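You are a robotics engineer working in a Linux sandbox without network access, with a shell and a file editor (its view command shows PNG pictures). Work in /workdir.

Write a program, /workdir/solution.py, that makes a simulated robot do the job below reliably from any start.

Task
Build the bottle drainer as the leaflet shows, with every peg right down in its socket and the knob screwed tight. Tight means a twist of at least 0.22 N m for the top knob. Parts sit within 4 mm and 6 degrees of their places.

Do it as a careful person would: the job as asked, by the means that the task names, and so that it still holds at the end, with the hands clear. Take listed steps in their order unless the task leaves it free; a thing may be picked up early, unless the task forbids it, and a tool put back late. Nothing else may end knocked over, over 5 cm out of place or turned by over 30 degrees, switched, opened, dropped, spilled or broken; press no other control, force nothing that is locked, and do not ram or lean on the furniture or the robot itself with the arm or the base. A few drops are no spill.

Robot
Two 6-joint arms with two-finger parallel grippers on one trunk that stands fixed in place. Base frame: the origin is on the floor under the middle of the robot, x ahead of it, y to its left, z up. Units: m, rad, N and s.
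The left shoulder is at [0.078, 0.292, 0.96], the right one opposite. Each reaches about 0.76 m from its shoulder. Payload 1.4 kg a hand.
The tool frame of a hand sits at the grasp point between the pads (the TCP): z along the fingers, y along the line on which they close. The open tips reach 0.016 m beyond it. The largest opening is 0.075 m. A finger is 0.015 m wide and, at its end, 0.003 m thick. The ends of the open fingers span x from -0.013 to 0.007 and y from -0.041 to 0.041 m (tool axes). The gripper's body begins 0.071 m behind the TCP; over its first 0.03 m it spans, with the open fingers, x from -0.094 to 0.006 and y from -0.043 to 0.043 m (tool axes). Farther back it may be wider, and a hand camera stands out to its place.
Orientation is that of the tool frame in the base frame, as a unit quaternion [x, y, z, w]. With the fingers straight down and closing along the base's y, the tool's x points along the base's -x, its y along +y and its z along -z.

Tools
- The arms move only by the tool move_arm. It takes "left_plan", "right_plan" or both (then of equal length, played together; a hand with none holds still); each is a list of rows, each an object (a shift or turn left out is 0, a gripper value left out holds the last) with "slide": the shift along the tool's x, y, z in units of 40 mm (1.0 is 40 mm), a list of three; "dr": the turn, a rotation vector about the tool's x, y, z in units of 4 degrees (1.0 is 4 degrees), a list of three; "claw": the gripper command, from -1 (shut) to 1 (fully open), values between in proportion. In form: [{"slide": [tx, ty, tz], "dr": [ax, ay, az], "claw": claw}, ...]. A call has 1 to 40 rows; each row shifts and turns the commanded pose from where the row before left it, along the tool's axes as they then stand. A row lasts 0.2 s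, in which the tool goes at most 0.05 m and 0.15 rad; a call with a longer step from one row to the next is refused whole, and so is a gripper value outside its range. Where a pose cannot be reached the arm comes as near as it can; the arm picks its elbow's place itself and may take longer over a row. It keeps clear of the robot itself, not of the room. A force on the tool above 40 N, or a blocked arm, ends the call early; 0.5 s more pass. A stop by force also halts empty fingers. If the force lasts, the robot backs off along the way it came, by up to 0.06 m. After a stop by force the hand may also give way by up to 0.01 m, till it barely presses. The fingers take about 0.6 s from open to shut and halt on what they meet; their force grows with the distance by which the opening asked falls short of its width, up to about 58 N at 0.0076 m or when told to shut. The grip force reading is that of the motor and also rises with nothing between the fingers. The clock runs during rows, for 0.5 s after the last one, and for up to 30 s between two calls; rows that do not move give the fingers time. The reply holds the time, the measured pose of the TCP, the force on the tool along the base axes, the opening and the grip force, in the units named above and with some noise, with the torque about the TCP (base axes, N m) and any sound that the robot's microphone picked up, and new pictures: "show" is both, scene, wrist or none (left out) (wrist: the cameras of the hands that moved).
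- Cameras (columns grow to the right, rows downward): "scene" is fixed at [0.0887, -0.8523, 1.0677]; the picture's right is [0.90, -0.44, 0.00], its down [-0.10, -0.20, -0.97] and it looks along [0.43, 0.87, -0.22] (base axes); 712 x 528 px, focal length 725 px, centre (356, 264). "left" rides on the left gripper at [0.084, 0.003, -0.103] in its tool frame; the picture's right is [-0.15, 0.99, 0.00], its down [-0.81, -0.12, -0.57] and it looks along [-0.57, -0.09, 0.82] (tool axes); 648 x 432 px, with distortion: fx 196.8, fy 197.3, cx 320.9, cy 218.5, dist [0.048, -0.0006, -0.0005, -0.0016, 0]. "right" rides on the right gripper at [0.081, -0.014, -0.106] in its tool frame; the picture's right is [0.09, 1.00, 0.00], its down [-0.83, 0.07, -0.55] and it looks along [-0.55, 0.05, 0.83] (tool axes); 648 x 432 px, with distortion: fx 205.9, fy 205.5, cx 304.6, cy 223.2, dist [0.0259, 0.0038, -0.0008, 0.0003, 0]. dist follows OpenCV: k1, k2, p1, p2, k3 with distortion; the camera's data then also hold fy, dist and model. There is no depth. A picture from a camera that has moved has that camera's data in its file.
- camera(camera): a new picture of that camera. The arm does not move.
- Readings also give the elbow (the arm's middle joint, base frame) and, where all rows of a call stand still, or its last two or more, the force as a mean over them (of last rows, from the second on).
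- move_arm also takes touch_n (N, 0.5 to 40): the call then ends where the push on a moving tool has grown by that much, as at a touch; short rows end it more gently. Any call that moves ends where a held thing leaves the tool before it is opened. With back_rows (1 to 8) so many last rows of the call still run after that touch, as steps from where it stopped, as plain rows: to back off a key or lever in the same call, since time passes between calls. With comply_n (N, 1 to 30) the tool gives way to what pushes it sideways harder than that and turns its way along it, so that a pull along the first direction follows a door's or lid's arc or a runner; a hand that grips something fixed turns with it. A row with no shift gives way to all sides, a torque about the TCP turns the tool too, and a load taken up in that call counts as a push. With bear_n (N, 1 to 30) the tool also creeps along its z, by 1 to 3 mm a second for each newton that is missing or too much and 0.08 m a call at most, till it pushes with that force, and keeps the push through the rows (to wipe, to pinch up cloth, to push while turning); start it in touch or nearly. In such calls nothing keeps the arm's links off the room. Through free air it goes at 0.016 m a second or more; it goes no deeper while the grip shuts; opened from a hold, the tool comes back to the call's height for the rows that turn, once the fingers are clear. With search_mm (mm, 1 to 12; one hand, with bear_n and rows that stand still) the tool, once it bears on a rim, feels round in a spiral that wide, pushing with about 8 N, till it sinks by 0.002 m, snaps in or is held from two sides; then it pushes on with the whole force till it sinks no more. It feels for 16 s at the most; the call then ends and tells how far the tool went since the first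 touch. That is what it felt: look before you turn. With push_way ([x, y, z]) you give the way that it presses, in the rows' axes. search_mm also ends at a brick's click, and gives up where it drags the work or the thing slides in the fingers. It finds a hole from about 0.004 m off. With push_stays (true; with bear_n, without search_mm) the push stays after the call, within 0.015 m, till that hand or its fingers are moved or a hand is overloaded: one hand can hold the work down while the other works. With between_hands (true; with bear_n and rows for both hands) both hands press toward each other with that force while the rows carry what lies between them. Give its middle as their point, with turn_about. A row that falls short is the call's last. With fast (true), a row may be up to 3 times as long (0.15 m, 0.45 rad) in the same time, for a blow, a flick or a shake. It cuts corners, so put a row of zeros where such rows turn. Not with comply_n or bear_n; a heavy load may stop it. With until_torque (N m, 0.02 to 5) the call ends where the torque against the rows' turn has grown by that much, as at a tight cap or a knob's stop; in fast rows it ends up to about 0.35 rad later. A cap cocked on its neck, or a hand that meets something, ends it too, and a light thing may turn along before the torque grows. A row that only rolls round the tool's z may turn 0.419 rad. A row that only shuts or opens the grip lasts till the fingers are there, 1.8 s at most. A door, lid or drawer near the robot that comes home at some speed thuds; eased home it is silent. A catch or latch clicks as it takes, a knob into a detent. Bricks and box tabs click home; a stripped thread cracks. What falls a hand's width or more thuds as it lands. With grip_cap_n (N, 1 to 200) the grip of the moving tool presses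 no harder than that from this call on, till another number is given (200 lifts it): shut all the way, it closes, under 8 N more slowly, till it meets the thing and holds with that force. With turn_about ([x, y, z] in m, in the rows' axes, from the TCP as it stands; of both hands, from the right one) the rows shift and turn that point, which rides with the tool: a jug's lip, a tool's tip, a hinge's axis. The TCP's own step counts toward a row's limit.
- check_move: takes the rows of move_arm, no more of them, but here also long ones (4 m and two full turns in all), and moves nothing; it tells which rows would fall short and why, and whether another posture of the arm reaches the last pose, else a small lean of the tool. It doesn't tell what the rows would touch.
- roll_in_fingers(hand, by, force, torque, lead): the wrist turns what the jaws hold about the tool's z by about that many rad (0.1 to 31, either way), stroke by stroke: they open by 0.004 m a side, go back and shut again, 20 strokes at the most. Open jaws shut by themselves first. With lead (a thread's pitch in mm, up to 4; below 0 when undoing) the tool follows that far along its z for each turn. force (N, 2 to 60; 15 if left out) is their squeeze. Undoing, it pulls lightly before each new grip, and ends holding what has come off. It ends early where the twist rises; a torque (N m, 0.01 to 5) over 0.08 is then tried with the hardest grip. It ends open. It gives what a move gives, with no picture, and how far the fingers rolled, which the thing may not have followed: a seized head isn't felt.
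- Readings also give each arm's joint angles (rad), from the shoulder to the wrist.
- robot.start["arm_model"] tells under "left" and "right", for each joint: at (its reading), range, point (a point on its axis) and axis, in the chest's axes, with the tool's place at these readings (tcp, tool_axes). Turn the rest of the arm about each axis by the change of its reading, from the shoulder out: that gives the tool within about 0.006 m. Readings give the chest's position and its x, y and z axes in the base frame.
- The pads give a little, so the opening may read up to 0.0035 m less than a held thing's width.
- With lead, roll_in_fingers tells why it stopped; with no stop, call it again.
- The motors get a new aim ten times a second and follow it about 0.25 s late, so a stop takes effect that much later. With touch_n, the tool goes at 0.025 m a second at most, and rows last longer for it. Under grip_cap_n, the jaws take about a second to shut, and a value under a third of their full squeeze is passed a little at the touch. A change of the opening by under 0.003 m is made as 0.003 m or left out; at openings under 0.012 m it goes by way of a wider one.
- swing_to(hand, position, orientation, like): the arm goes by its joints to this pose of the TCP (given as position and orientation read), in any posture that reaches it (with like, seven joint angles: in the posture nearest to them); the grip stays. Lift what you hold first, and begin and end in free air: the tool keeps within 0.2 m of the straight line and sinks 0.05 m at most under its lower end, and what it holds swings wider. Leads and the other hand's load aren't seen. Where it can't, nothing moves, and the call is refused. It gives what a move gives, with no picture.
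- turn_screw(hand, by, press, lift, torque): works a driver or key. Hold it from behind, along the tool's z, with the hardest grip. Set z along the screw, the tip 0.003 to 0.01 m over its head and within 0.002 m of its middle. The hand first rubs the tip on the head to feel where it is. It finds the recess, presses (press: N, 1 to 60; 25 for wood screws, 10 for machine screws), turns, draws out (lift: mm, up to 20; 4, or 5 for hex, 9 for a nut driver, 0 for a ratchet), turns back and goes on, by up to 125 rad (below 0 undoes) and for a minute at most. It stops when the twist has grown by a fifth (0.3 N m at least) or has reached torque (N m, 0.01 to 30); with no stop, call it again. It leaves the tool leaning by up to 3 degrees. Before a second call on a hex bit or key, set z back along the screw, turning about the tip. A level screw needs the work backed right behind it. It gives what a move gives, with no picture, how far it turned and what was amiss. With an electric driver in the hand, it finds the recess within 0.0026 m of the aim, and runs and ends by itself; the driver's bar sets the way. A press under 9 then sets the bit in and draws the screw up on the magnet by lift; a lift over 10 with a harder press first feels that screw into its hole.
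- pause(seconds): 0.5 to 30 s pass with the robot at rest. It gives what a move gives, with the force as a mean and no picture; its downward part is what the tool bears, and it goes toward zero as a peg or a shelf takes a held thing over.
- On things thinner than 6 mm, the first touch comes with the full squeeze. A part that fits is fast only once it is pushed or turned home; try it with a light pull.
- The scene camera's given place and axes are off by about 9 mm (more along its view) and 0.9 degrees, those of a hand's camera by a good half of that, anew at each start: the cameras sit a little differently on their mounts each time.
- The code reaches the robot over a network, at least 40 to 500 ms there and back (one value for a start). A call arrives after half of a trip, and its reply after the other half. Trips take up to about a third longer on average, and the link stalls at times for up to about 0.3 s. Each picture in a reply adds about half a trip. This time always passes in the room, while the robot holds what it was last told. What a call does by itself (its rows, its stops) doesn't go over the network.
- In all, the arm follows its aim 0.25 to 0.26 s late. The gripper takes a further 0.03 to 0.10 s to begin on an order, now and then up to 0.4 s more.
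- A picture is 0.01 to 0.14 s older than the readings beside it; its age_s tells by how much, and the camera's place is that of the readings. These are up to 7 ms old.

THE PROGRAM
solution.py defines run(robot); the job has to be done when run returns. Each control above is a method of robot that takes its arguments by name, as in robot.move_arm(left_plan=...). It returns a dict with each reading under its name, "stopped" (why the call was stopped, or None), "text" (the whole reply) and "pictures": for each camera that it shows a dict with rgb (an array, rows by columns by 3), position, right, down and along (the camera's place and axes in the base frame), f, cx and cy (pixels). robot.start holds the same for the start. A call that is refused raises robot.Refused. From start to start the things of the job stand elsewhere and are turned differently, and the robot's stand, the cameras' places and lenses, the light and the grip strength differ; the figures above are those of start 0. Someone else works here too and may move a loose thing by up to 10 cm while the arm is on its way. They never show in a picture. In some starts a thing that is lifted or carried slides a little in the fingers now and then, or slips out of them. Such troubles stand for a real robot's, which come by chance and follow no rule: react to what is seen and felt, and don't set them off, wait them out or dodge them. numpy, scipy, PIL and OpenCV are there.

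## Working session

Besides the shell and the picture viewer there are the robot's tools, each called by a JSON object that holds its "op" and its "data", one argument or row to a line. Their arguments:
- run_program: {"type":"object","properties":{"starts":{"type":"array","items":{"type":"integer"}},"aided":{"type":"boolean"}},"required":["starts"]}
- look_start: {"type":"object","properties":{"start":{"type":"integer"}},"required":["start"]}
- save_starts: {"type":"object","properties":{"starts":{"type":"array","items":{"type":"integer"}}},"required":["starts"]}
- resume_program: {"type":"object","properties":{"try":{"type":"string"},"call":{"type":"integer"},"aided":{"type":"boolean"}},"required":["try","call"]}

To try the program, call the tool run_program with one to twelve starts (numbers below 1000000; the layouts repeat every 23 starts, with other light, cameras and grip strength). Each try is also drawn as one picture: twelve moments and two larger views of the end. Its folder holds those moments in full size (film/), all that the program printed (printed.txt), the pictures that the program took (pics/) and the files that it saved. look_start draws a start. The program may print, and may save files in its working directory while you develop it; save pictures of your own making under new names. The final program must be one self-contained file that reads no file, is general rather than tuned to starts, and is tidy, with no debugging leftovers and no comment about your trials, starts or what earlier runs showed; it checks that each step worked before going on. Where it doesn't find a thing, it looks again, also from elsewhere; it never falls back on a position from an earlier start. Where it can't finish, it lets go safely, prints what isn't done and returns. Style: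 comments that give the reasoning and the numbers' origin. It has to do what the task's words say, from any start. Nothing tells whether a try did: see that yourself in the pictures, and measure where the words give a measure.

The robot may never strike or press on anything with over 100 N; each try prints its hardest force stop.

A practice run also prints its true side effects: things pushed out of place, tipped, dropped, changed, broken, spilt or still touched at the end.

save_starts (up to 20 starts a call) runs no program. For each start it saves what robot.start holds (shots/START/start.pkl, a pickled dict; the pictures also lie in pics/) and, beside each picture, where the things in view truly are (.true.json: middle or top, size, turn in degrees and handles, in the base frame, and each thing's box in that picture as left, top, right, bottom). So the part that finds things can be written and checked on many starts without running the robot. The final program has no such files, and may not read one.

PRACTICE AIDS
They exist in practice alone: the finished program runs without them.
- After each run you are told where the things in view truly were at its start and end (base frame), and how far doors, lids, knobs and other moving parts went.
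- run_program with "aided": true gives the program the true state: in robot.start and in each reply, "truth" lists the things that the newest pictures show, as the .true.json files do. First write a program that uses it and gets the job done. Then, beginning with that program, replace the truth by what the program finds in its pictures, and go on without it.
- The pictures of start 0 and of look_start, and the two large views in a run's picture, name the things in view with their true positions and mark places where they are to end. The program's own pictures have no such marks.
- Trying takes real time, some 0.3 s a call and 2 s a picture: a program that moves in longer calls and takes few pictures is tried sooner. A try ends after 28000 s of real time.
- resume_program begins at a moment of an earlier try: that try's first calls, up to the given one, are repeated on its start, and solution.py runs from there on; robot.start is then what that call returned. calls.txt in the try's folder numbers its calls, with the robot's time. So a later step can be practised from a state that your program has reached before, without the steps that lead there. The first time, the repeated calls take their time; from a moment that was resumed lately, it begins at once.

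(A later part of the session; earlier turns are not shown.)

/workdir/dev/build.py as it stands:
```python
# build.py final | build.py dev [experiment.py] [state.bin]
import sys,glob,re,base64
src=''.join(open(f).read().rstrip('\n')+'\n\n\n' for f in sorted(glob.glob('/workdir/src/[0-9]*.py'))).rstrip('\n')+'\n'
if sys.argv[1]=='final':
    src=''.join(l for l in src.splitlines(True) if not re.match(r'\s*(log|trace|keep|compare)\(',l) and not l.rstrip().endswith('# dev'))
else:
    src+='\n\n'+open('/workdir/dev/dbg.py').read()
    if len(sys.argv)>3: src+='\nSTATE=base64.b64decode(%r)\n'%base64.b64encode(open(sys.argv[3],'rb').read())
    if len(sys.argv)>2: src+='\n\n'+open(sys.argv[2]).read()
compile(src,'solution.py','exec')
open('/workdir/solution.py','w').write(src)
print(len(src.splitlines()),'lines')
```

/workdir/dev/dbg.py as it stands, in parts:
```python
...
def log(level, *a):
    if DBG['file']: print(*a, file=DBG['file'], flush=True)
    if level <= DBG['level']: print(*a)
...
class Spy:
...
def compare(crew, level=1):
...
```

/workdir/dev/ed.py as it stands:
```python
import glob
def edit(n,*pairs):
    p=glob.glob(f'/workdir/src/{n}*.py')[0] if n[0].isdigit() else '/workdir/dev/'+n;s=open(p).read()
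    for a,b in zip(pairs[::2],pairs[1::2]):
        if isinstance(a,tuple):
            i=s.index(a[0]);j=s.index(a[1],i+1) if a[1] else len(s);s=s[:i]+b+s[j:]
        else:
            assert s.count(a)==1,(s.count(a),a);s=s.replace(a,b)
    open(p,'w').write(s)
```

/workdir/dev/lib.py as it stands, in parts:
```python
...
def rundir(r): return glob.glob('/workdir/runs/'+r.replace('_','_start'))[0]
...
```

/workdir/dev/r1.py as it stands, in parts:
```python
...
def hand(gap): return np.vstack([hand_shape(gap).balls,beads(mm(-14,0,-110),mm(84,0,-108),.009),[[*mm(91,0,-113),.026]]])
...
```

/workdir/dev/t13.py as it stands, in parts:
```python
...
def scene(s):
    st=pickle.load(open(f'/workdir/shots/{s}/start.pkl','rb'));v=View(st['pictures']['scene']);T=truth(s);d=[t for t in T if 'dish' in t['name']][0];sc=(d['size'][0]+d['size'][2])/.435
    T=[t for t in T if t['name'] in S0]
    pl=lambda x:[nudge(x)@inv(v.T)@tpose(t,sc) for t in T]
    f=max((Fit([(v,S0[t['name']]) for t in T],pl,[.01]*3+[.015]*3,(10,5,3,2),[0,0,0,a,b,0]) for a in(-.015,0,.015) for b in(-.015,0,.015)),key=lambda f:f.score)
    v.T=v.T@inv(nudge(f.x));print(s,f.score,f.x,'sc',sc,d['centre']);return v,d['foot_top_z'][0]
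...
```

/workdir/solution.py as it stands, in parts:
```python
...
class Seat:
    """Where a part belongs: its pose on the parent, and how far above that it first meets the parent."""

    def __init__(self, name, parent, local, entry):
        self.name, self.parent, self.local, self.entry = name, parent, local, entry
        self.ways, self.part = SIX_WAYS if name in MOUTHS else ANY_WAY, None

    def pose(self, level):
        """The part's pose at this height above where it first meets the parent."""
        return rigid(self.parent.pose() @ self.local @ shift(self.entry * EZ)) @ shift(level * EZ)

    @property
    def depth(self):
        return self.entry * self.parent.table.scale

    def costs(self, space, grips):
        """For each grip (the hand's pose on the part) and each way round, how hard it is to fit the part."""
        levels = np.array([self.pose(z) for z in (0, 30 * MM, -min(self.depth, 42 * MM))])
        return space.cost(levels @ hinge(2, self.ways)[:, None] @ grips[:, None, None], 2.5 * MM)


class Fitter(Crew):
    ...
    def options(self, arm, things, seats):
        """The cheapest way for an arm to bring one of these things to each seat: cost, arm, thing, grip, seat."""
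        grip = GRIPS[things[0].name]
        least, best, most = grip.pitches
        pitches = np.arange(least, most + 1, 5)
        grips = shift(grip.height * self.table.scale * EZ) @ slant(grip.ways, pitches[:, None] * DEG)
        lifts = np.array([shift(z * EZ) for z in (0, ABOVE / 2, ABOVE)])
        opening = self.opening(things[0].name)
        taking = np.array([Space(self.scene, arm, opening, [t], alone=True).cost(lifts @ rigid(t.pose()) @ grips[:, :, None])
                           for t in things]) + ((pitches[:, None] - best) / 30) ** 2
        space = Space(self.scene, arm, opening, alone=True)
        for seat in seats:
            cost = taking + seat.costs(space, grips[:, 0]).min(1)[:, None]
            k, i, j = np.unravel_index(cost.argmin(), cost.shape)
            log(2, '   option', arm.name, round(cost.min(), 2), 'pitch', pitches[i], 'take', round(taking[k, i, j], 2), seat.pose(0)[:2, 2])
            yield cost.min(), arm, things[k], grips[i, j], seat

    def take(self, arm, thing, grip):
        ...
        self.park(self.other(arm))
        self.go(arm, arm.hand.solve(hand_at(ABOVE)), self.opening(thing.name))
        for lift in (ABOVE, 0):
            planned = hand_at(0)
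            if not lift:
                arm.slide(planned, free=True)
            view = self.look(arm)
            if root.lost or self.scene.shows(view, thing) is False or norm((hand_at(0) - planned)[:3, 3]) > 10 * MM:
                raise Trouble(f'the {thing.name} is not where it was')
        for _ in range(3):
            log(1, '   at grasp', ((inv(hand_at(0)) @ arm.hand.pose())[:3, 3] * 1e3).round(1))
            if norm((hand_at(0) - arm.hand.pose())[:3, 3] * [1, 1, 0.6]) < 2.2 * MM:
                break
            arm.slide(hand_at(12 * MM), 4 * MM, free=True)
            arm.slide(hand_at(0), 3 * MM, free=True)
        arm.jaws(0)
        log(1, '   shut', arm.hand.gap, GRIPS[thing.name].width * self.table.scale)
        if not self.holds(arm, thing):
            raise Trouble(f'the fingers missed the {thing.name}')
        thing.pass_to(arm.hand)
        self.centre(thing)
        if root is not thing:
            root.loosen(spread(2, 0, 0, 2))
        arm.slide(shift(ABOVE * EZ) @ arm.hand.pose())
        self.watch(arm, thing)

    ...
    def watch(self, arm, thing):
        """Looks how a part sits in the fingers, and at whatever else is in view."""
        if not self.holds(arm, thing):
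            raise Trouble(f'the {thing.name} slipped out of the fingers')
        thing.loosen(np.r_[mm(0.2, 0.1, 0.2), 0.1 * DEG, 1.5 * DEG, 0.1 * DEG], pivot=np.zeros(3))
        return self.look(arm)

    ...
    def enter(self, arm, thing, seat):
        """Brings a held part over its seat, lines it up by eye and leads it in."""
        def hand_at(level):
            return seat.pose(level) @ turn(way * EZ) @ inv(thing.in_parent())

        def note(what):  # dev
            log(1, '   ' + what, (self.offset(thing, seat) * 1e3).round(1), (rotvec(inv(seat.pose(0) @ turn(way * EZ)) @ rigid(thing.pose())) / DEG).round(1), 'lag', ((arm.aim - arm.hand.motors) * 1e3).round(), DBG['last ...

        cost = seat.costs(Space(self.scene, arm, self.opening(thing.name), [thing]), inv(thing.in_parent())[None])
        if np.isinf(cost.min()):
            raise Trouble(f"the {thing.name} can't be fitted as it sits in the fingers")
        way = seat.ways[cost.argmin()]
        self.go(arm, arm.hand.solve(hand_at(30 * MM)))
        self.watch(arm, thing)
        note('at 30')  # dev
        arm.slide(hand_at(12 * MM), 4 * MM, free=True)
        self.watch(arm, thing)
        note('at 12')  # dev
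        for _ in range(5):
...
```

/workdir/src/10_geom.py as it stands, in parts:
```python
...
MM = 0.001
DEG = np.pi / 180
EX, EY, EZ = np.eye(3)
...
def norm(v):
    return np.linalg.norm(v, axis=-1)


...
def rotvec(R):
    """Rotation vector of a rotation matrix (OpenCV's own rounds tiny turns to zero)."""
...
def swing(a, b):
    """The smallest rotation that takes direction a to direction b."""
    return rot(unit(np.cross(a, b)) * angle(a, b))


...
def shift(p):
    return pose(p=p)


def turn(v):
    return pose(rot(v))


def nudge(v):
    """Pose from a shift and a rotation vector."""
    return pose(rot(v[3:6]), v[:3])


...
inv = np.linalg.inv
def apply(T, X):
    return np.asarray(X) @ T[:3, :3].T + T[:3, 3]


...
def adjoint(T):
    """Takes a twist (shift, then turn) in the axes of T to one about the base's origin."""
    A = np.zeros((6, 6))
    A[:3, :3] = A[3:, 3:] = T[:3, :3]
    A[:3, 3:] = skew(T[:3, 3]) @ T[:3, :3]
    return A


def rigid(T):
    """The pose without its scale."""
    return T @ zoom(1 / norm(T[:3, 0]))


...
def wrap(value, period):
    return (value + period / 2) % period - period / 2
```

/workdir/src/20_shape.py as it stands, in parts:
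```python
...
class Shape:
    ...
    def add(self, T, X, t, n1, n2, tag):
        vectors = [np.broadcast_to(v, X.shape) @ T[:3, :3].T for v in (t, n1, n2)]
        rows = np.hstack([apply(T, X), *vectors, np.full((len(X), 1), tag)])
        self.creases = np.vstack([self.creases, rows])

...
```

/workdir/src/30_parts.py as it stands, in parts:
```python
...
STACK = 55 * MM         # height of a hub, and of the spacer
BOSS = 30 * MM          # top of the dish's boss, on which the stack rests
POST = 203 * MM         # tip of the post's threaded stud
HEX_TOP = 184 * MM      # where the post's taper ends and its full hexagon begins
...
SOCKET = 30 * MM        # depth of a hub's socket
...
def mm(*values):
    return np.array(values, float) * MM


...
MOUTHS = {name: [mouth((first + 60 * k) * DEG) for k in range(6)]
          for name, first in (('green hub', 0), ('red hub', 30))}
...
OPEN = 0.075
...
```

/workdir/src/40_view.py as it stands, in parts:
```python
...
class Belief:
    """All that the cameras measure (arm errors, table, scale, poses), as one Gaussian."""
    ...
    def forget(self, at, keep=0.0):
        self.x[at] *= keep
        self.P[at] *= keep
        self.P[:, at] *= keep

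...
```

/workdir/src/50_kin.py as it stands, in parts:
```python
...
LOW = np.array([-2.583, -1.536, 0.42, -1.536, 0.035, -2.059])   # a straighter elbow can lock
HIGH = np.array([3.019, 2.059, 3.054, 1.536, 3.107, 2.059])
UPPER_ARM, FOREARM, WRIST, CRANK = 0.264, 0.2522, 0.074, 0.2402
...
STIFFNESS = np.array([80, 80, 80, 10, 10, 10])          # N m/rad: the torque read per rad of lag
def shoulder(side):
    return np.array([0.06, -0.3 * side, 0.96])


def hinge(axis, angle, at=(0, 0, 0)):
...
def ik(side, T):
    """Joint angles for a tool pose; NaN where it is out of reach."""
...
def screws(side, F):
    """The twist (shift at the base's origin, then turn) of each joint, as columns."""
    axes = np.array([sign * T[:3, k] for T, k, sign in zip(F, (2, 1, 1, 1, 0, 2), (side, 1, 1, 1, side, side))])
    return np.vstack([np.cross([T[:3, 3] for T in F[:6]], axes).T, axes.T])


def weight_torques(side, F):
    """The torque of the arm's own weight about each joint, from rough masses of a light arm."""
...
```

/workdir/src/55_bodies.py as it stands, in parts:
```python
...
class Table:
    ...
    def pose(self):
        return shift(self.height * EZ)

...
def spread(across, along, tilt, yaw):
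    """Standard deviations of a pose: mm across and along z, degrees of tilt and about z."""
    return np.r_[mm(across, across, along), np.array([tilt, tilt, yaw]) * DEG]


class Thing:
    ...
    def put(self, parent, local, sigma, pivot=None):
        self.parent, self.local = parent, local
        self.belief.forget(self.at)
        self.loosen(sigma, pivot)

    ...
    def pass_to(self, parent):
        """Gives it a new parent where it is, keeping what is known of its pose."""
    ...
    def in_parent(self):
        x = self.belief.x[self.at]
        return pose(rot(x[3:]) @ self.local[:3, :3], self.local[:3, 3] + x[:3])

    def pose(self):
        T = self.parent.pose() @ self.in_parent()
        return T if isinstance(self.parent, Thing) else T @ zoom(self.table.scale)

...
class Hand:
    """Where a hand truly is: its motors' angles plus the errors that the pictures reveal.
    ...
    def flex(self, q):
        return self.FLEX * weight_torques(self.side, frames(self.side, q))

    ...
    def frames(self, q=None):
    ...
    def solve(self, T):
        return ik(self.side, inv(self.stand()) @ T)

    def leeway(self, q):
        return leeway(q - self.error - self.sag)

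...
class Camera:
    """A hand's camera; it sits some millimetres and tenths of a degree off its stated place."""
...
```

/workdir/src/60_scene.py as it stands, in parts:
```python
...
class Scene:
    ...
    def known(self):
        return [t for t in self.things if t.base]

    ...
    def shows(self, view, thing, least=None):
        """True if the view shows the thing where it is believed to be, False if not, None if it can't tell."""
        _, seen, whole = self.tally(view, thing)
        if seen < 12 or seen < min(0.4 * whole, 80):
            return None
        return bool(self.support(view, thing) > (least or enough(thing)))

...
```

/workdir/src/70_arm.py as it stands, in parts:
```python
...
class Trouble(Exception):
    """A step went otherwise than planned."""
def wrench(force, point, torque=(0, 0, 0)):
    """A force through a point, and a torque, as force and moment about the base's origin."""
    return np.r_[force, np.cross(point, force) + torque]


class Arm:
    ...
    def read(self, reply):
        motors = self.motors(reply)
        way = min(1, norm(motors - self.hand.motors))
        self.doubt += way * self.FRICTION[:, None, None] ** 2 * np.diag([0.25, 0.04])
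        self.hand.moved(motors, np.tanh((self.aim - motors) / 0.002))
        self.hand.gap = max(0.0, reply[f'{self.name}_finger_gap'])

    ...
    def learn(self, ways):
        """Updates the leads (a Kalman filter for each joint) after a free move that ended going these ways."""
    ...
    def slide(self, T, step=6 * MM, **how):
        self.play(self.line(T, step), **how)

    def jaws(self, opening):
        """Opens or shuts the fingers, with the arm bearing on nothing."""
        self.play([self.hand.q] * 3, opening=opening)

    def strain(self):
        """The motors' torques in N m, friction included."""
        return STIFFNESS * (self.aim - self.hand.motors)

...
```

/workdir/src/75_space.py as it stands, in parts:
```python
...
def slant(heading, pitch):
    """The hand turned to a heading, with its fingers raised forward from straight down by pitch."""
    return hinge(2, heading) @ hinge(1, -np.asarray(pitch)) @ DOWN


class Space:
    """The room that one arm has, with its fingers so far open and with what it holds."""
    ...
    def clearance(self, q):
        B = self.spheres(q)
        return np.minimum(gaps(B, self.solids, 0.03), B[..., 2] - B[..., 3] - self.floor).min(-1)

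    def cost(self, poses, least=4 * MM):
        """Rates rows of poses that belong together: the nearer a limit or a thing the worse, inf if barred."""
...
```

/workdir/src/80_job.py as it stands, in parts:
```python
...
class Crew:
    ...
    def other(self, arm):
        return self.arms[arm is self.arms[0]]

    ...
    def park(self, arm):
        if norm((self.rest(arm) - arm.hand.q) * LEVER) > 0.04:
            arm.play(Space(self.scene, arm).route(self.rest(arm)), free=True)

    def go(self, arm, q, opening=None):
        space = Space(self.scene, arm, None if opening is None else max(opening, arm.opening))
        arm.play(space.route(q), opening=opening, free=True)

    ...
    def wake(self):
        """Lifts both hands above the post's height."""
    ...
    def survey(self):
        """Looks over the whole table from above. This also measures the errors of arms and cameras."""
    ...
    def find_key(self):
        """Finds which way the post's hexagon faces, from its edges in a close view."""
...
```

```bash
cd /workdir/dev && cat > g3.py <<'E'
from lib import *
FR=np.array([4.3,11.4,9.4,10.2,8.4,6.5]);on=0
for l in open(rundir(sys.argv[1])+'/dbg.txt'):
    if l.startswith('P20'): on=1
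    if not on: continue
    if l.startswith('LAG'):
        v=np.array(l.split()[1:],float);print('   ',int(v[0]),' '.join('%4d'%x if w else '   .' for x,w in zip(v[13:19]-FR*v[7:13],v[7:13])),v[19])
    elif l.startswith('push 28') or 'shut' in l or '>>' in l: print(l[:60].strip())
E
python g3.py 013_2 | head -60
```

```text
    1    5    0   -1   -1    4    0 0.075
    -1   -1    3    .    6    .    . 0.075
    -1    1    2    .    3    .    . 0.075
    1    0   13  -14   20   -5   -3 0.0451
    1    .    8   -6    9    .    . 0.0451
    1    .   -7    2    4    .   -6 0.0451
    1    .   10   -9    4    .   -6 0.0451
    1    .   -2   -5    1    .    . 0.0451
    1    .    8  -24   15    .    . 0.0451
    1    .   -5   -8    5    .    . 0.0451
    1    .    3  -11    1    .    . 0.0451
shut 0.0299 0.030452760499590097
    1    1    .   -8  -38   -2   -3 0.0299
    1    0  -26  -10  -39   -8    . 0.0299
    1    .  -34   -4  -45   -4    . 0.0299
    1    .  -30   -2  -45    .    . 0.0299
    1    .    .   -4  -46    .    . 0.0299
    1    .    .   -5  -43    .    . 0.0299
    1    .    .   -9  -41    .    . 0.0299
    1    0    0    3   -5    0   -3 0.0288
    1    .    1    8   -9    .  -10 0.0288
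    1    .   -3    6    2    .   -7 0.0288
    1    .   -1    2    0    .    . 0.0288
shut 0.0125 0.01418489568143479
    1    1   -4   11  -15    4   -1 0.0125
    1   -1   -6   15  -20    .    . 0.0125
    1   -1   -4    .  -16   -3   -7 0.0125
push 28 [ 13.995   3.321 -35.76 ] [-4.017 -2.291 14.888]
    1   -3    0   14   -3   -3   -5 0.0297
    1    .    0   14  -13    .    . 0.0297
shut 0.0125 0.014190475029462973
    1   -5   -1   11   -7   -7  -11 0.0125
    1   -2   -5   17  -17    0   -1 0.0125
    1   -5   -3    .  -14   -4   -3 0.0125
    1   -6  -12    .   -4   -9   -4 0.0125
    1   -1   -4   16   -9    .   -5 0.0125
    1   -6  -11    .   -4  -13   -8 0.0125
    1   -3   -6   18  -18    .    0 0.0125
    1   -9  -10    .   -6  -14    . 0.0125
    1   -4   -2   10  -12    .   -6 0.0125
    1   -3  -10    .   -9   -7   -3 0.0125
    1   -4   -3    .  -23   -2   -2 0.0125
    1   -4  -10    3  -14  -10   -5 0.0125
push 28 [-47.161  20.772 -24.309] [-5.551  3.762 12.58 ]
    1   -2    9   -3   -4   -2    0 0.0297
    -1    0    2    0    2    0    0 0.0293
    -1    .    2    1   -4    .    . 0.0293
    -1    .   -2    0   -5    .    . 0.0293
    -1    .    0    2   -4    .    . 0.0293
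shut 0.0125 0.014187531777172791
    -1    0    0   -2   -1   -1   -1 0.0125
    -1    0   -1    4  -10    2    0 0.0125
    -1   -3    1    .    5   -4    2 0.0125
    -1   -1   -4    .   -3   -2    . 0.0125
    -1   -1    0    3   -2    0    1 0.0125
push 28 [  4.81    5.354 -37.359] [ 1.071  1.999 32.146]
```

```bash
cd /workdir/dev && cat > g4.py <<'E'
from lib import *
from scipy.optimize import minimize
D={}
for r in ('014_1','014_3','014_4','014_5','014_6','014_7'):
    for l in open(rundir(r)+'/dbg.txt'):
        if l.startswith('LAG'):
            v=np.array(l.split()[1:],float)
            if v[3]>.9: D.setdefault((r,v[0]),[]).append(v)
def parts(v):
    F=frames(v[0],v[1:7]);J=adjoint(shift(-F[6][:3,3]))@screws(v[0],F);t=weight_torques(v[0],F)
    fr=np.array([4.3,3.7+1.1*abs(t[1]),9.4,10.2,8.4,6.5]);return v[13:19]-fr*v[7:13],J,v[7:13]!=0
A=[parts(v) for V in D.values() for v in V];R=np.array([a[0] for a in A if a[2].all()]);print(np.corrcoef(R.T).round(2))
def nll(x,A):
    s=0
    for r,J,m in A:
        Ji=inv(J);C=(np.diag(x[:6]**2)+Ji@np.diag(np.r_[x[6:9],[x[9]]*3]**2)@Ji.T)[np.ix_(m,m)]
        s+=r[m]@np.linalg.solve(C,r[m])+np.linalg.slogdet(C)[1]
    return s
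o=minimize(nll,np.r_[[2.]*6,1,1,1,1],args=(A,));print(o.x,o.fun,nll(np.r_[R.std(0),0,0,0,0],A))
for k in list(D)[:4]:
    E=np.array([(parts(v)[1]@(parts(v)[0]*parts(v)[2]))[:3] for v in D[k]]);print(k);print(E.T.round(0).astype(int))
E
python g4.py
```

```text
[[ 1.    0.14 -0.05 -0.09  0.56  0.49]
 [ 0.14  1.   -0.58  0.09  0.11  0.02]
 [-0.05 -0.58  1.   -0.65 -0.02  0.  ]
 [-0.09  0.09 -0.65  1.   -0.17 -0.02]
 [ 0.56  0.11 -0.02 -0.17  1.    0.34]
 [ 0.49  0.02  0.   -0.02  0.34  1.  ]]
[1.292 3.097 2.614 2.015 2.226 2.01  0.695 0.725 0.784 2.177] 5064.843761069832 5648.954852845837
('014_1', np.float64(1.0))
[[-1  0  0  0  1  0  1  1  1  0 -1  0  1 -1  0 -1  0 -1 -1  0  3]
 [ 0 -1  0 -1  1  0 -1  0 -1  0 -1 -1 -1  0 -1 -1 -1  0 -2 -2  1]
 [ 1  1  2  1  3  2  2  1  1  3 -4  0  2  1  0  0  0  2  0  0  3]]
('014_1', np.float64(-1.0))
[[ 0  0  0 -1 -1  0  1  0  0  0  2  1  1  1  0  2  0  2  3  2]
 [-1 -1  1 -1 -1 -1 -2 -1 -1 -1 -1 -1 -2 -2 -2  0 -1 -2  0  0]
 [ 0  0  1  0 -1  1  1  0  2  0  0  1  2  1 -1  0  0  1  2  2]]
('014_3', np.float64(1.0))
[[-1  1  0 -2  0 -1  0  0  0  1  0  0  2  0  1  0  1  0 -2  1]
 [ 1  1  0  0  0  0  0  1  1  2 -1  1 -1  2 -1 -1 -1  1  1  1]
 [ 0 -1  0  2 -1  0  1  0  0  1  0  0  0  1  1 -1  2  1  2  1]]
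('014_3', np.float64(-1.0))
[[ 1  1  0 -1  0 -1  1 -1  0  1  1  2  1  1 -3 -1  1  0  0  0  1]
 [ 0  0 -1 -3 -2 -2  0  0  0 -2  0  0 -2 -1  0  0  1  1 -1  2  1]
 [ 0  0  0  2  0 -1  3  1  1  3  1  4  2  0 -2  0 -1  1  0  0  0]]
```

```bash
cd /workdir/dev && cat > g5.py <<'E'
exec(open('g4.py').read().split('A=[parts')[0])
SEQ=[[(*parts(v),frames(v[0],v[1:7])[6][:3,:3],v[7:13]) for v in V] for V in D.values()]
def nll(p,tool):
    s=0
    for A in SEQ:
        x=np.zeros(12);P=np.diag(np.r_[[p[8]**2*2]*3,[p[9]**2*2]*3,[p[11]**2]*6])
        for r,J,m,R,w in A:
            Ji=inv(J);H=np.c_[Ji@(block_diag(R,R) if tool else np.eye(6)),np.diag(w)][m]
            d=np.r_[[p[10]]*6,[1]*6];x=x*d;P=P*np.outer(d,d)+np.diag(np.r_[[p[8]**2]*3,[p[9]**2]*3,[0]*6])
            C=(np.diag(p[:6]**2)+Ji@np.diag(np.repeat(p[6:8],3)**2)@Ji.T)[np.ix_(m,m)]+H@P@H.T
            e=r[m]-H@x;K=P@H.T@inv(C);s+=e@np.linalg.solve(C,e)+np.linalg.slogdet(C)[1];x=x+K@e;P=P-K@H@P
    return s
for tool in (0,1):
    o=minimize(nll,np.r_[[2.]*6,.5,1,.3,.5,.9,1],args=(tool,),options=dict(maxiter=30));print(o.x,o.fun)
E
OMP_NUM_THREADS=1 python g5.py
```

```text
[0.897 2.474 1.757 1.848 1.877 1.847 0.606 1.939 0.17  0.398 0.989 0.978] 4867.441741871827
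[ 0.794  2.735  2.166  1.695  2.005  1.946  0.638  1.97  -0.158  0.377  0.955  0.984] 4935.913277463741
```

```bash
cd /workdir && cp -r src dev/src_bak1 && python - <<'E'
import sys;sys.path.insert(0,'dev')
from ed import edit
edit('40',"    def save(self):\n",'''    def tie(self, index, source, factor):
        """Lets one unknown go along with another."""
        self.P[index] += factor * self.P[source]
        self.P[:, index] += factor * self.P[:, source]

    def measure(self, H, value, noise):
        """A Kalman update that discounts a value far from what was expected."""
        S, miss = H @ self.P @ H.T + noise, value - H @ self.x
        gain = self.P @ H.T @ inv(S) / max(1, miss @ inv(S) @ miss / (4 * len(miss)))
        self.x, self.P = self.x + gain @ miss, self.P - gain @ H @ self.P

    def save(self):
''')
edit('50',"def screws(side, F):",'''def stretch(q):
    """1 for a straight elbow, falling to 0 as it bends."""
    return np.nan_to_num(np.exp(-((q[..., 2] - CRANK) / 0.4) ** 2), nan=0.8)


def screws(side, F):''')
edit('55',("    halo = 1.5 * MM\n","    def flex(self, q):"),'''    STRAY = np.r_[mm(6, 6, 6), 0.006, 0.012, 0.025]     # and what is left when the arm is stretched out
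    halo = 1.5 * MM

    def __init__(self, belief, side):
        self.belief, self.side = belief, side
        self.offsets = belief.add([0.005, 0.008, 0.009, 0.045, 0.022, 0.04])
        self.footing = belief.add([0.002, 0.003, 0.002, 0.004, 0.007, 0], [0, 0, 0, 0, -0.02, 0])
        # The readings are set up so that the TCP, not the wrist, is about right with the hand pointing down.
        joint, foot = self.offsets.start, self.footing.start
        for index, source, lever in ((foot, 2, 0.24), (foot, 3, 0.24), (foot + 2, 3, -0.044), (joint, 4, 0.33)):
            belief.tie(index, joint + source, lever)
        self.wobble, self.stray = belief.add(self.WOBBLE), belief.add(self.STRAY)
        self.motors, self.drive, self.gap = np.zeros(6), np.zeros(6), OPEN
        self.sag, self.known = np.zeros(6), (None, None)

    def moved(self, motors, drive, torques=0.0):
        """Takes new motor angles, the way (-1 to 1) in which each leans on its link, and what it exerts."""
        keep = 0.97 * np.exp(-np.abs(motors - self.motors).sum() / 0.8)
        for at, sigma in ((self.wobble, self.WOBBLE), (self.stray, self.STRAY)):
            self.belief.forget(at, keep)
            self.belief.loosen(at, np.diag(sigma) * np.sqrt(1 - keep ** 2))
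        self.motors, self.drive, self.sag = motors, drive, self.flex(motors, torques)

    def loosen(self):
        self.belief.loosen(self.wobble, np.diag(6 * self.WOBBLE))
        self.belief.loosen(self.stray, np.diag(2 * self.STRAY))

''',"    def flex(self, q):\n        return self.FLEX * weight_torques(self.side, frames(self.side, q))",
"    def flex(self, q, torques):\n        return self.FLEX * (weight_torques(self.side, frames(self.side, q)) - torques)",
("    def stand(self):","    def pose(self):"),'''    def stand(self, stretched):
        """How the arm's base seems to be displaced; most of its shift fades as the elbow straightens."""
        at, footing = shift(shoulder(self.side)), self.belief.x[self.footing]
        bent, straight = nudge(footing), nudge(footing * [0.25, 0.25, 0.25, 1, 1, 1] + self.belief.x[self.stray])
        return at @ (bent + np.multiply.outer(stretched, straight - bent)) @ inv(at)

    def frames(self, q=None):
        if q is not None:
            stand = self.stand(stretch(q - self.error))
            return [stand @ T for T in frames(self.side, q)]
        key = self.q.tobytes() + self.belief.x[self.footing.start:self.stray.stop].tobytes()
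        if self.known[0] != key:
            self.known = key, self.frames(self.q)
        return self.known[1]

''',"        return ik(self.side, inv(self.stand()) @ T)\n",'''        q = ik(self.side, inv(self.stand(0.3)) @ T)
        for _ in range(3):
            q = ik(self.side, inv(self.stand(stretch(q - self.error))) @ T)
        return q
''',"        M[:6, self.footing] = adjoint(shift(shoulder(self.side)))\n","        M[:6, self.footing] = adjoint(shift(shoulder(self.side)))\n        M[:6, self.stray] = M[:6, self.footing] * stretch(self.motors)\n")
edit('70',("    FRICTION = ","    def motors(self"),'''    # How far a moving motor trails its aim (rad), how much that grows for each N m of the arm's
    # weight, and how it scatters: all from the readings after many free moves.
    FRICTION = np.array([4.3, 3.7, 9.4, 10.2, 8.4, 6.5]) * 1e-3
    BEARING = np.array([0, 0.3, 0, 0, 0, 0])
    SCATTER = np.array([1.2, 2.7, 2.2, 2.7, 2.7, 2.7]) * 1e-3
    ROW = 0.044, 0.14       # m and rad: a little under what move_arm allows in a row

    def __init__(self, robot, belief, name, side):
        self.robot, self.name, self.side, self.hand = robot, name, side, Hand(belief, side)
        # What the aim has to make up for: friction, a slow drift of the TCP, and the weight in the hand.
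        self.trim = Belief()
        self.friction = self.trim.add(0.15 * self.FRICTION, self.FRICTION)
        self.drift, self.weight = self.trim.add(mm(0.4, 0.4, 0.4)), self.trim.add([0])
        self.aim, self.give, self.opening = self.motors(robot.start), np.zeros(6), OPEN
        self.read(robot.start)
        self.camera = Camera(self.hand, robot.start['pictures'][name])
        self.way_out = None     # the pose to which the hand can safely back off from a tight place

''',("    def read(self, reply):","    def relax"),'''    def leads(self, q):
        """Each motor's friction in a posture, and its lag for each unit of drift and of weight."""
        F = frames(self.side, q)
        J = adjoint(shift(-F[6][:3, 3])) @ screws(self.side, F)
        return np.c_[np.diag(1 + self.BEARING * np.abs(weight_torques(self.side, F))),
                     J.T @ inv(J @ J.T + 1e-4 * np.eye(6))[:, :3], J[2] / STIFFNESS]

    def read(self, reply):
        motors = self.motors(reply)
        self.trim.loosen(self.drift, 0.2 * MM * np.eye(3))
        give = self.give + self.leads(motors)[:, self.weight] @ self.trim.x[self.weight]
        self.hand.moved(motors, np.tanh((self.aim - motors) / 0.002), STIFFNESS * give)
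        self.hand.gap = max(0.0, reply[f'{self.name}_finger_gap'])
        self.force, self.torque = (np.array(reply[f'{self.name}_ft_{k}']) for k in ('force', 'torque'))

    def bear(self, weight):
        """Takes up a load of about this weight, or none."""
        self.trim.forget(self.weight)
        self.trim.x[self.weight] = weight
        self.trim.loosen(self.weight, 0.3 * weight * np.eye(1))

''',("        back, forth = (self.lead","    def rows"),'''        at, ways, x = self.hand.q, None, self.trim.x
        for q, load in zip(path, np.broadcast_to(wrenches, (len(path), 6))):
            leads = self.leads(q)
            friction, drift, weight = (leads[:, k] @ x[k] for k in (self.friction, self.drift, self.weight))
            if ways is None:
                ways = np.clip((self.aim - self.hand.motors - self.give - drift - weight) / friction, -1, 1)
            # A joint that hardly has to move keeps the lead that it has.
            at, ways = q, np.sign(q - at) + (ways - np.sign(q - at)) * np.exp(-np.abs(q - at) / 0.0015)
            self.give = load @ screws(self.side, frames(self.side, q)) / STIFFNESS
            ahead, motors = ways * friction + weight + self.give, q - self.hand.error
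            motors += Hand.PLAY * np.tanh(ahead / 0.002) - self.hand.flex(motors, STIFFNESS * (weight + self.give))
            yield np.clip(motors + ahead + drift, LOW - [0, 0, 0.1, 0, 0, 0] + 0.008, HIGH - 0.008)

''',("    def learn(self, ways):","    def line"),'''    def learn(self, ways):
        """Updates the trim after a free move that ended going these ways; a joint at rest tells little."""
        leads = self.leads(self.hand.motors)
        resting = (ways == 0) * 0.7 * (leads[:, self.friction] @ self.FRICTION)
        jitter = 0.6 * MM * leads[:, self.drift]
        leads[:, self.friction] *= ways
        log(3, 'LAG', self.side, *self.hand.motors.round(3), *ways, *((self.aim - self.hand.motors) * 1e3).round(1), self.hand.gap, *(leads @ self.trim.x * 1e3).round(1), *(self.trim.x[6:9] * 1e3).round(1), self.trim.x[9].round(2))
        self.trim.measure(leads, self.aim - self.hand.motors,
                          np.diag(self.SCATTER ** 2 + resting ** 2) + jitter @ jitter.T)

''',("    def strain(self):","    def view"),"")
edit('75',"        cost[ok] = np.where(clear > least, 0.25 * twisted + 2 * np.exp(-room[ok] / 0.1)\n","        cost[ok] = np.where(clear > least, 0.25 * twisted + 2 * np.exp(-room[ok] / 0.1) + 6 * stretch(q[ok]).max(-1, initial=0)\n")
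E
grep -E "^push|option" runs/013_start0/dbg.txt | sed 's/  */ /g' | cut -c1-100 | head -60
```

```text
 option left 1.04 pitch 45 take 0.65 [ 0.001 -0.001]
 option right inf pitch 30 take inf [ 0.001 -0.001]
 option left 2.56 pitch 65 take 2.42 [ 0.133 -0.565]
 option left inf pitch 10 take 0.71 [ 0.554 -0.175]
 option left 1.36 pitch 50 take 1.22 [0.426 0.385]
 option left 0.55 pitch 20 take 0.41 [-0.122 0.554]
 option left 0.44 pitch 20 take 0.41 [-0.542 0.164]
 option left 0.53 pitch 20 take 0.41 [-0.415 -0.396]
 option right 0.52 pitch 25 take 0.4 [ 0.133 -0.565]
 option right inf pitch 10 take inf [ 0.554 -0.175]
 option right inf pitch 10 take inf [0.426 0.385]
 option right 2.84 pitch 65 take 2.39 [-0.122 0.554]
 option right 0.5 pitch 25 take 0.4 [-0.542 0.164]
 option right 0.42 pitch 25 take 0.4 [-0.415 -0.396]
push [ 1.238 0.598 -22.473] [11.107 27.98 -1.041 -9.99 16.38 6.741]
push 5 [ 1.201 0.598 -25.495] [ 2.08 -0.364 6.691]
push 8 [ 1.93 0.305 -30.248] [ 1.088 -1.206 9.163]
push 12 [ 2.753 0.114 -31.017] [ 3.85 -1.791 21.693]
push 16 [ 3.421 -0.196 -31.523] [ 4.095 -0.019 25.17 ]
push 22 [ 3.945 -0.288 -32.239] [ 2.556 -0.414 26.044]
push 28 [ 9.557 -0.533 -36.419] [ 3.731 0.091 31.867]
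 option left 2.64 pitch 65 take 2.42 [ 0.136 -0.56 ]
 option left inf pitch 10 take 0.71 [ 0.554 -0.167]
 option left 1.35 pitch 50 take 1.22 [0.422 0.392]
 option left 0.55 pitch 20 take 0.4 [-0.127 0.557]
 option left 0.43 pitch 20 take 0.4 [-0.545 0.164]
 option right 0.56 pitch 25 take 0.44 [ 0.136 -0.56 ]
 option right inf pitch 10 take inf [ 0.554 -0.167]
 option right inf pitch 10 take inf [0.422 0.392]
 option right 2.94 pitch 65 take 2.41 [-0.127 0.557]
 option right 0.54 pitch 25 take 0.44 [-0.545 0.164]
push [ 0.584 -0.213 -22.339] [ -2.654 32.094 -12.699 -12.687 13.678 4.729]
push 5 [ 0.966 -0.195 -22.744] [ 1.541 -0.889 9.22 ]
push 8 [ 1.019 -0.27 -26.632] [ 1.525 -0.121 8.845]
push 12 [ 1.87 -0.868 -30.237] [ 0.846 -0.931 15.552]
push 16 [ 2.337 -0.709 -30.964] [ 2.739 -2.09 25.138]
push 22 [ 3.433 -1.334 -31.745] [ 2.608 -0.929 32.227]
push 28 [ 7.683 -1.569 -34.531] [ 4.15 0.262 37.07 ]
 option left 2.95 pitch 65 take 2.43 [ 0.137 -0.559]
 option left inf pitch 10 take 0.73 [ 0.554 -0.165]
 option left 1.34 pitch 50 take 1.22 [0.42 0.393]
 option left 0.56 pitch 20 take 0.42 [-0.13 0.556]
 option right 0.57 pitch 25 take 0.44 [ 0.137 -0.559]
 option right inf pitch 10 take inf [ 0.554 -0.165]
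 option right inf pitch 10 take inf [0.42 0.393]
 option right 3.16 pitch 65 take 2.41 [-0.13 0.556]
push [ 0.6 -4.5 -3.964] [ 38.677 69.482 19.271 -54.033 3.156 20.347]
push 5 [ 1.325 -5.589 -3.084] [0.233 0.618 7.468]
push 8 [ 1.418 -4.783 -3.649] [-0.417 -1.161 9.461]
push 12 [ 1.268 -4.508 -4.562] [ 0.591 -0.183 13.811]
push 16 [ 1.416 -4.809 -5.213] [-0.804 -1.431 16.015]
push 22 [ 1.297 -5.912 -6.803] [ 0.87 -1.528 23.636]
push 28 [ 1.764 -8.531 -9.29 ] [-0.373 -1.749 28.741]
```

```bash
cd /workdir && cat > src/85_handle.py <<'E'
# ---------------------------------------------------------------- taking and fitting parts

WAYS = np.arange(30, 390, 15) * DEG     # the ways round a part; every fourth has the pads on a hexagon's flats

# How each part is taken: the height of the grasp point, its width there, its weight in N, and the
# least, best and greatest pitch of the hand against its axis. A pitched hand lets the post pass
# the gripper's body and gives the camera a view from the side.
Grip = collections.namedtuple('Grip', 'height width weight pitches')
GRIPS = {'peg': Grip(99 * MM, 13 * MM, 0.15, (10, 20, 70)),
         'spacer': Grip(45 * MM, 32 * MM, 0.3, (30, 45, 65)),
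         'knob': Grip(24 * MM, 33.4 * MM, 0.3, (15, 35, 70)),
         'dish': Grip(178 * MM, 16 * MM, 0.0, (25, 40, 70)),
         **{name: Grip(48 * MM, 28 * MM, 1.8, (30, 50, 65)) for name in MOUTHS}}
SLACK = 15 * MM         # how much wider than a part the fingers open
ABOVE = 45 * MM         # from this far above its grasp the hand comes straight down


class Seat:
    """Where a part belongs: its pose on the parent, and how far above that it first meets the parent."""

    def __init__(self, name, parent, local, entry):
        self.name, self.parent, self.local, self.entry = name, parent, local, entry
        self.period = 4 if name in MOUTHS else 1        # of the ways round, every so many fit
        self.part = None

    def pose(self, level):
        """The part's pose at this height above where it first meets the parent."""
        return rigid(self.parent.pose() @ self.local @ shift(self.entry * EZ)) @ shift(level * EZ)

    @property
    def depth(self):
        return self.entry * norm(self.parent.pose()[:3, 0])

    def offset(self, thing):
        """Where a part's foot is, seen from where it first meets the parent."""
        return apply(inv(self.pose(0)), thing.pose()[:3, 3])

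    def push(self, force):
        T = self.pose(0)
        return wrench(-force * T[:3, 2], T[:3, 3])

    def costs(self, space, grips):
        """For each grip (the hand's pose on the part), turned in 24 steps, how hard it is to fit the part."""
        levels = np.array([self.pose(z) for z in (0, 30 * MM, -min(self.depth, 42 * MM))])
        return space.cost(levels @ hinge(2, WAYS - WAYS[0])[:, None] @ grips[:, None, None], 2.5 * MM)


class Fitter(Crew):
    """Takes parts and fits them to their seats."""

    def opening(self, name):
        return GRIPS[name].width * self.table.scale + SLACK

    def grips(self, name):
        """The hand's poses on a part, by kind and by way round, and what speaks against each."""
        least, best, most = GRIPS[name].pitches
        # Holding a broad part with only the fingers' ends gains some reach.
        pitch, short = np.array(list(itertools.product(
            range(least, most + 1, 5), (0, 1) if GRIPS[name].width > 20 * MM else (0,)))).T[..., None]
        poses = shift(GRIPS[name].height * self.table.scale * EZ) @ slant(WAYS, pitch * DEG)
        poses[..., 3] -= 9 * MM * short[..., None] * poses[..., 2]
        askew = {'dish': (0, np.inf, np.inf, np.inf), **dict.fromkeys(MOUTHS, (0, 1.5, np.inf, 1.5))}.get(name, 0)
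        return poses, ((pitch - best) / 30) ** 2 + 0.7 * short + np.resize(askew, len(WAYS))

    def options(self, arm, things, seats):
        """The cheapest way for an arm to bring one of these things to each seat: cost, arm, thing, grip, seat."""
        (grips, against), opening = self.grips(things[0].name), self.opening(things[0].name)
        lifts = np.array([shift(z * EZ) for z in (0, ABOVE / 2, ABOVE)])
        taking = against + [Space(self.scene, arm, opening, [t], alone=True).cost(lifts @ rigid(t.pose()) @ grips[:, :, None])
                            for t in things]
        space = Space(self.scene, arm, opening, things, alone=True)
        for seat in seats:
            fitting = seat.costs(space, grips[:, 0]).reshape(len(grips), -1, seat.period).min(1)
            cost = taking + np.tile(fitting, len(WAYS) // seat.period)
            k, i, j = np.unravel_index(cost.argmin(), cost.shape)
            log(2, '   option', arm.name, round(cost.min(), 2), 'pitch', round(np.arccos(-grips[i, j, 2, 2]) / DEG), 'kind', i, 'way', j, 'take', round(taking[k, i, j], 2), seat.pose(0)[:2, 2])
            yield cost.min(), arm, things[k], grips[i, j], seat

    def grasp(self, arm, thing, grip, way_in=EZ):
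        """Comes down on a thing, guided by the hand's camera, and shuts the fingers on it."""
        def hand_at(lift):
            return shift(lift * way_in) @ rigid(thing.pose()) @ grip

        def check():
            planned = hand_at(0)
            view = self.look(arm)
            if self.scene.root(thing).lost or self.scene.shows(view, thing) is False \
                    or norm((hand_at(0) - planned)[:3, 3]) > 10 * MM:
                raise Trouble(f'the {thing.name} is not where it was')

        self.park(self.other(arm))
        self.go(arm, arm.hand.solve(hand_at(ABOVE)), self.opening(thing.name))
        check()
        arm.way_out = arm.hand.pose()
        for _ in range(4):
            arm.slide(hand_at(0), free=True)
            check()
            log(1, '   at grasp', ((inv(hand_at(0)) @ arm.hand.pose())[:3, 3] * 1e3).round(1))
            if norm((hand_at(0) - arm.hand.pose())[:3, 3]) < 3.5 * MM:
                break
            arm.slide(hand_at(12 * MM), free=True)
        else:
            raise Trouble(f'the hand does not settle on the {thing.name}')
        self.shut(arm, thing)

    def shut(self, arm, thing):
        arm.jaws(0)
        log(1, '   shut', arm.hand.gap, round(GRIPS[thing.name].width * self.table.scale, 4))
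        if not self.holds(arm, thing):
            raise Trouble(f'the fingers missed the {thing.name}')

    def holds(self, arm, thing):
        # The pads give by up to 3.5 mm, and a hub is 4 mm wider over its corners.
        return abs(arm.hand.gap - GRIPS[thing.name].width * self.table.scale) < 5 * MM

    def take(self, arm, thing, grip, way_out=EZ):
        self.grasp(arm, thing, grip, way_out)
        root = self.scene.root(thing)
        thing.pass_to(arm.hand)
        # Shutting fingers bring a part to their middle and set its axis along their pads.
        T, point = thing.local, GRIPS[thing.name].height * self.table.scale * EZ
        R = swing(T[:3, 2], T[:3, 2] * [1, 0, 1]) @ T[:3, :3]
        thing.local = pose(R, apply(T, point) * [1, 0, 1] - R @ point)
        thing.loosen(np.r_[mm(0.5, 0.5, 0.3), 0.6 * DEG, 2 * DEG, 0.6 * DEG], pivot=np.zeros(3))
        self.scene.belief.loosen(thing.at, np.r_[0, 0, 0, 4 * DEG * R[:, 2]][:, None] * (thing.name in MOUTHS))
        if root is not thing:
            root.loosen(spread(2, 0, 0, 2))
        arm.bear(GRIPS[thing.name].weight * self.table.scale ** 3)
        arm.way_out = shift(ABOVE * way_out) @ arm.hand.pose()
        self.back_off(arm)
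        self.watch(arm, thing)

    def watch(self, arm, thing):
        """Looks how a part sits in the fingers, and at whatever else is in view."""
        if not self.holds(arm, thing):
            raise Trouble(f'the {thing.name} slipped out of the fingers')
        thing.loosen(np.r_[mm(0.2, 0.1, 0.2), 0.1 * DEG, 1.5 * DEG, 0.1 * DEG], pivot=np.zeros(3))
        return self.look(arm)

    def enter(self, arm, thing, seat):
        """Brings a held part over its seat, lines it up by eye and leads it in.

        The arm comes to rest a millimetre or two off, by chance, so a part that lands on the rim is
        lifted and tried again. Gives a function that tells the hand's pose for each level of the part.
        """
        def hand_at(level, twist=0.0):
            return seat.pose(level) @ turn((way + twist) * EZ) @ inv(thing.in_parent())

        def sinks(level, twist=0.0):
            arm.slide(hand_at(level, twist), 2.5 * MM)
            log(1, '   in', (seat.offset(thing) * 1e3).round(1), (rotvec(inv(seat.pose(0) @ turn(way * EZ)) @ rigid(thing.pose())) / DEG).round(1), arm.force)
            return seat.offset(thing)[2] < level + 3.5 * MM and norm(seat.offset(thing)[:2]) < 4.5 * MM

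        space = Space(self.scene, arm, self.opening(thing.name), [thing])
        cost = seat.costs(space, inv(thing.in_parent())[None])[0, ::seat.period]
        if np.isinf(cost.min()):
            raise Trouble(f"the {thing.name} can't be fitted as it sits in the fingers")
        way = WAYS[cost.argmin() * seat.period] - WAYS[0]
        self.park(self.other(arm))
        self.go(arm, arm.hand.solve(hand_at(30 * MM)))
        self.watch(arm, thing)
        log(1, '   at 30', (seat.offset(thing) * 1e3).round(1))
        arm.way_out = hand_at(30 * MM)
        for attempt in range(8):
            arm.slide(hand_at(10 * MM), 4 * MM, free=True)
            if attempt % 2 == 0:
                self.scene.root(seat.parent).loosen(spread(1, 0, 0, 1) * (attempt > 0))
                self.watch(arm, thing)
            log(1, '   at 10', (seat.offset(thing) * 1e3).round(1))
            if sinks(-8 * MM) or thing.name == 'knob':
                break
        else:
            raise Trouble(f'the {thing.name} does not go in')
        if thing.name in MOUTHS:
            taper = (HEX_TOP - POST) * self.table.scale
            for twist in (0, 0, 4, -4, 8, -8, 13, -13, 19, -19):
                if sinks(taper - 8 * MM, twist * DEG):
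                    way += twist * DEG
                    break
                sinks(taper + 10 * MM)
            else:
                raise Trouble(f'the {thing.name} does not pass onto the hexagon')
        return hand_at

    def press_home(self, arm, thing, seat, hand_at):
        """Pushes a peg in, harder and harder, till it is down and goes no farther."""
        level = seat.offset(thing)[2]
        if level > 7 * MM - seat.depth:
            arm.slide(hand_at(5 * MM - seat.depth), 3 * MM, wrenches=seat.push(4))
        # The 3 mm add up to 10 N to the force; from about 30 N on the peg pivots between the pads.
        for force in (7, 10, 13, 16, 19, 22):
            level = seat.offset(thing)[2]
            arm.slide(hand_at(level - 3 * MM), MM, wrenches=seat.push(force))
            log(1, '   push', force, (seat.offset(thing) * 1e3).round(1), round(seat.depth * 1e3, 1), (arm.force @ seat.pose(0)[:3, :3]).round(1))
            if norm(seat.offset(thing)[:2]) > 7 * MM:
                break
            if force > 7 and level - MM < seat.offset(thing)[2] < 2.5 * MM - seat.depth:
                break

    def lower(self, arm, thing, seat, hand_at):
        """Leads a part down the post as far as the open hand has room."""
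        levels = np.linspace(-30 * MM, -seat.depth, 50)
        q = arm.hand.solve(np.array([hand_at(level) for level in levels]))
        space = Space(self.scene, arm, self.opening(thing.name), [thing])
        barred = (arm.hand.leeway(q) < 0.03) | ~(space.clearance(np.nan_to_num(q)) > 4 * MM)
        arm.slide(hand_at(levels[max(0, np.argmax(np.r_[barred, True]) - 1)]))
        log(1, '   lowered', (seat.offset(thing) * 1e3).round(1), round(seat.depth * 1e3, 1), arm.force)

    def release(self, arm, thing, seat):
        """Lets a part go in its seat and draws the hand off it."""
        T, axis = inv(seat.pose(0)) @ rigid(thing.pose()), seat.pose(0)[:3, 2]
        yaw = np.arctan2(T[1, 0], T[0, 0])
        arm.bear(0)
        arm.jaws(self.opening(thing.name))
        seat.part = thing
        thing.put(seat.parent, seat.local @ turn((yaw - wrap(yaw, 60 * DEG)) * EZ), np.zeros(6))
        self.scene.belief.loosen(thing.at, adjoint(pose(seat.local[:3, :3])) * spread(0.3, 4, 0.7, 2.5 * (thing.name in MOUTHS)))
        self.scene.root(thing).loosen(spread(1.5, 0, 0, 1.5))
        arm.way_out = shift(max(ABOVE, -20 * MM - T[2, 3]) * axis) @ arm.hand.pose()
        self.look(arm)
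        log(1, '   proud', round((seat.offset(thing)[2] + seat.depth) * 1e3, 1))
        compare(self)
        self.back_off(arm)
E
python - <<'E'
import sys;sys.path.insert(0,'dev')
from ed import edit
edit('80',"    def look(self, arm):",'''    @staticmethod
    def back_off(arm):
        if arm.way_out is not None:
            T, arm.way_out = arm.way_out, None
            arm.slide(T, free=True)

    def look(self, arm):''')
E
cat > dev/x5.py <<'E'
def run(robot):
    c=Fitter(Spy(robot));t0=time.time();S=c.scene
    try:
        c.wake();c.survey();c.find_key();compare(c,0);keep(c,'key')
        seats=[Seat('peg',S.green,M@shift(-SOCKET*EZ),SOCKET) for M in MOUTHS['green hub']]
        c.stack={t:Seat(t.name,S.dish,shift((BOSS+k*STACK)*EZ),POST-BOSS-k*STACK) for k,t in enumerate([S.green,S.spacer,S.red,S.knob])}
        for i,t in enumerate([S.green,0,0,0,S.spacer,S.red,S.knob]):
            things,ss=([t],[c.stack[t]]) if t else ([p for p in S.pegs if p.parent in S.racks],[s for s in seats if not s.part])
            cost,arm,thing,grip,seat=min((o for a in c.arms for o in c.options(a,things,ss)),key=lambda o:o[0])
            c.take(arm,thing,grip);compare(c)
            if t is S.knob: keep(c,'knob');break
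            at=c.enter(arm,thing,seat);compare(c)
            (c.lower if t else c.press_home)(arm,thing,seat,at)
            c.release(arm,thing,seat);keep(c,'p%d'%i)
    except Exception: log(0,traceback.format_exc()[-700:])
    log(0,'real',time.time()-t0,time.process_time())
E
python dev/build.py dev dev/x5.py
```

```text
1858 lines
```

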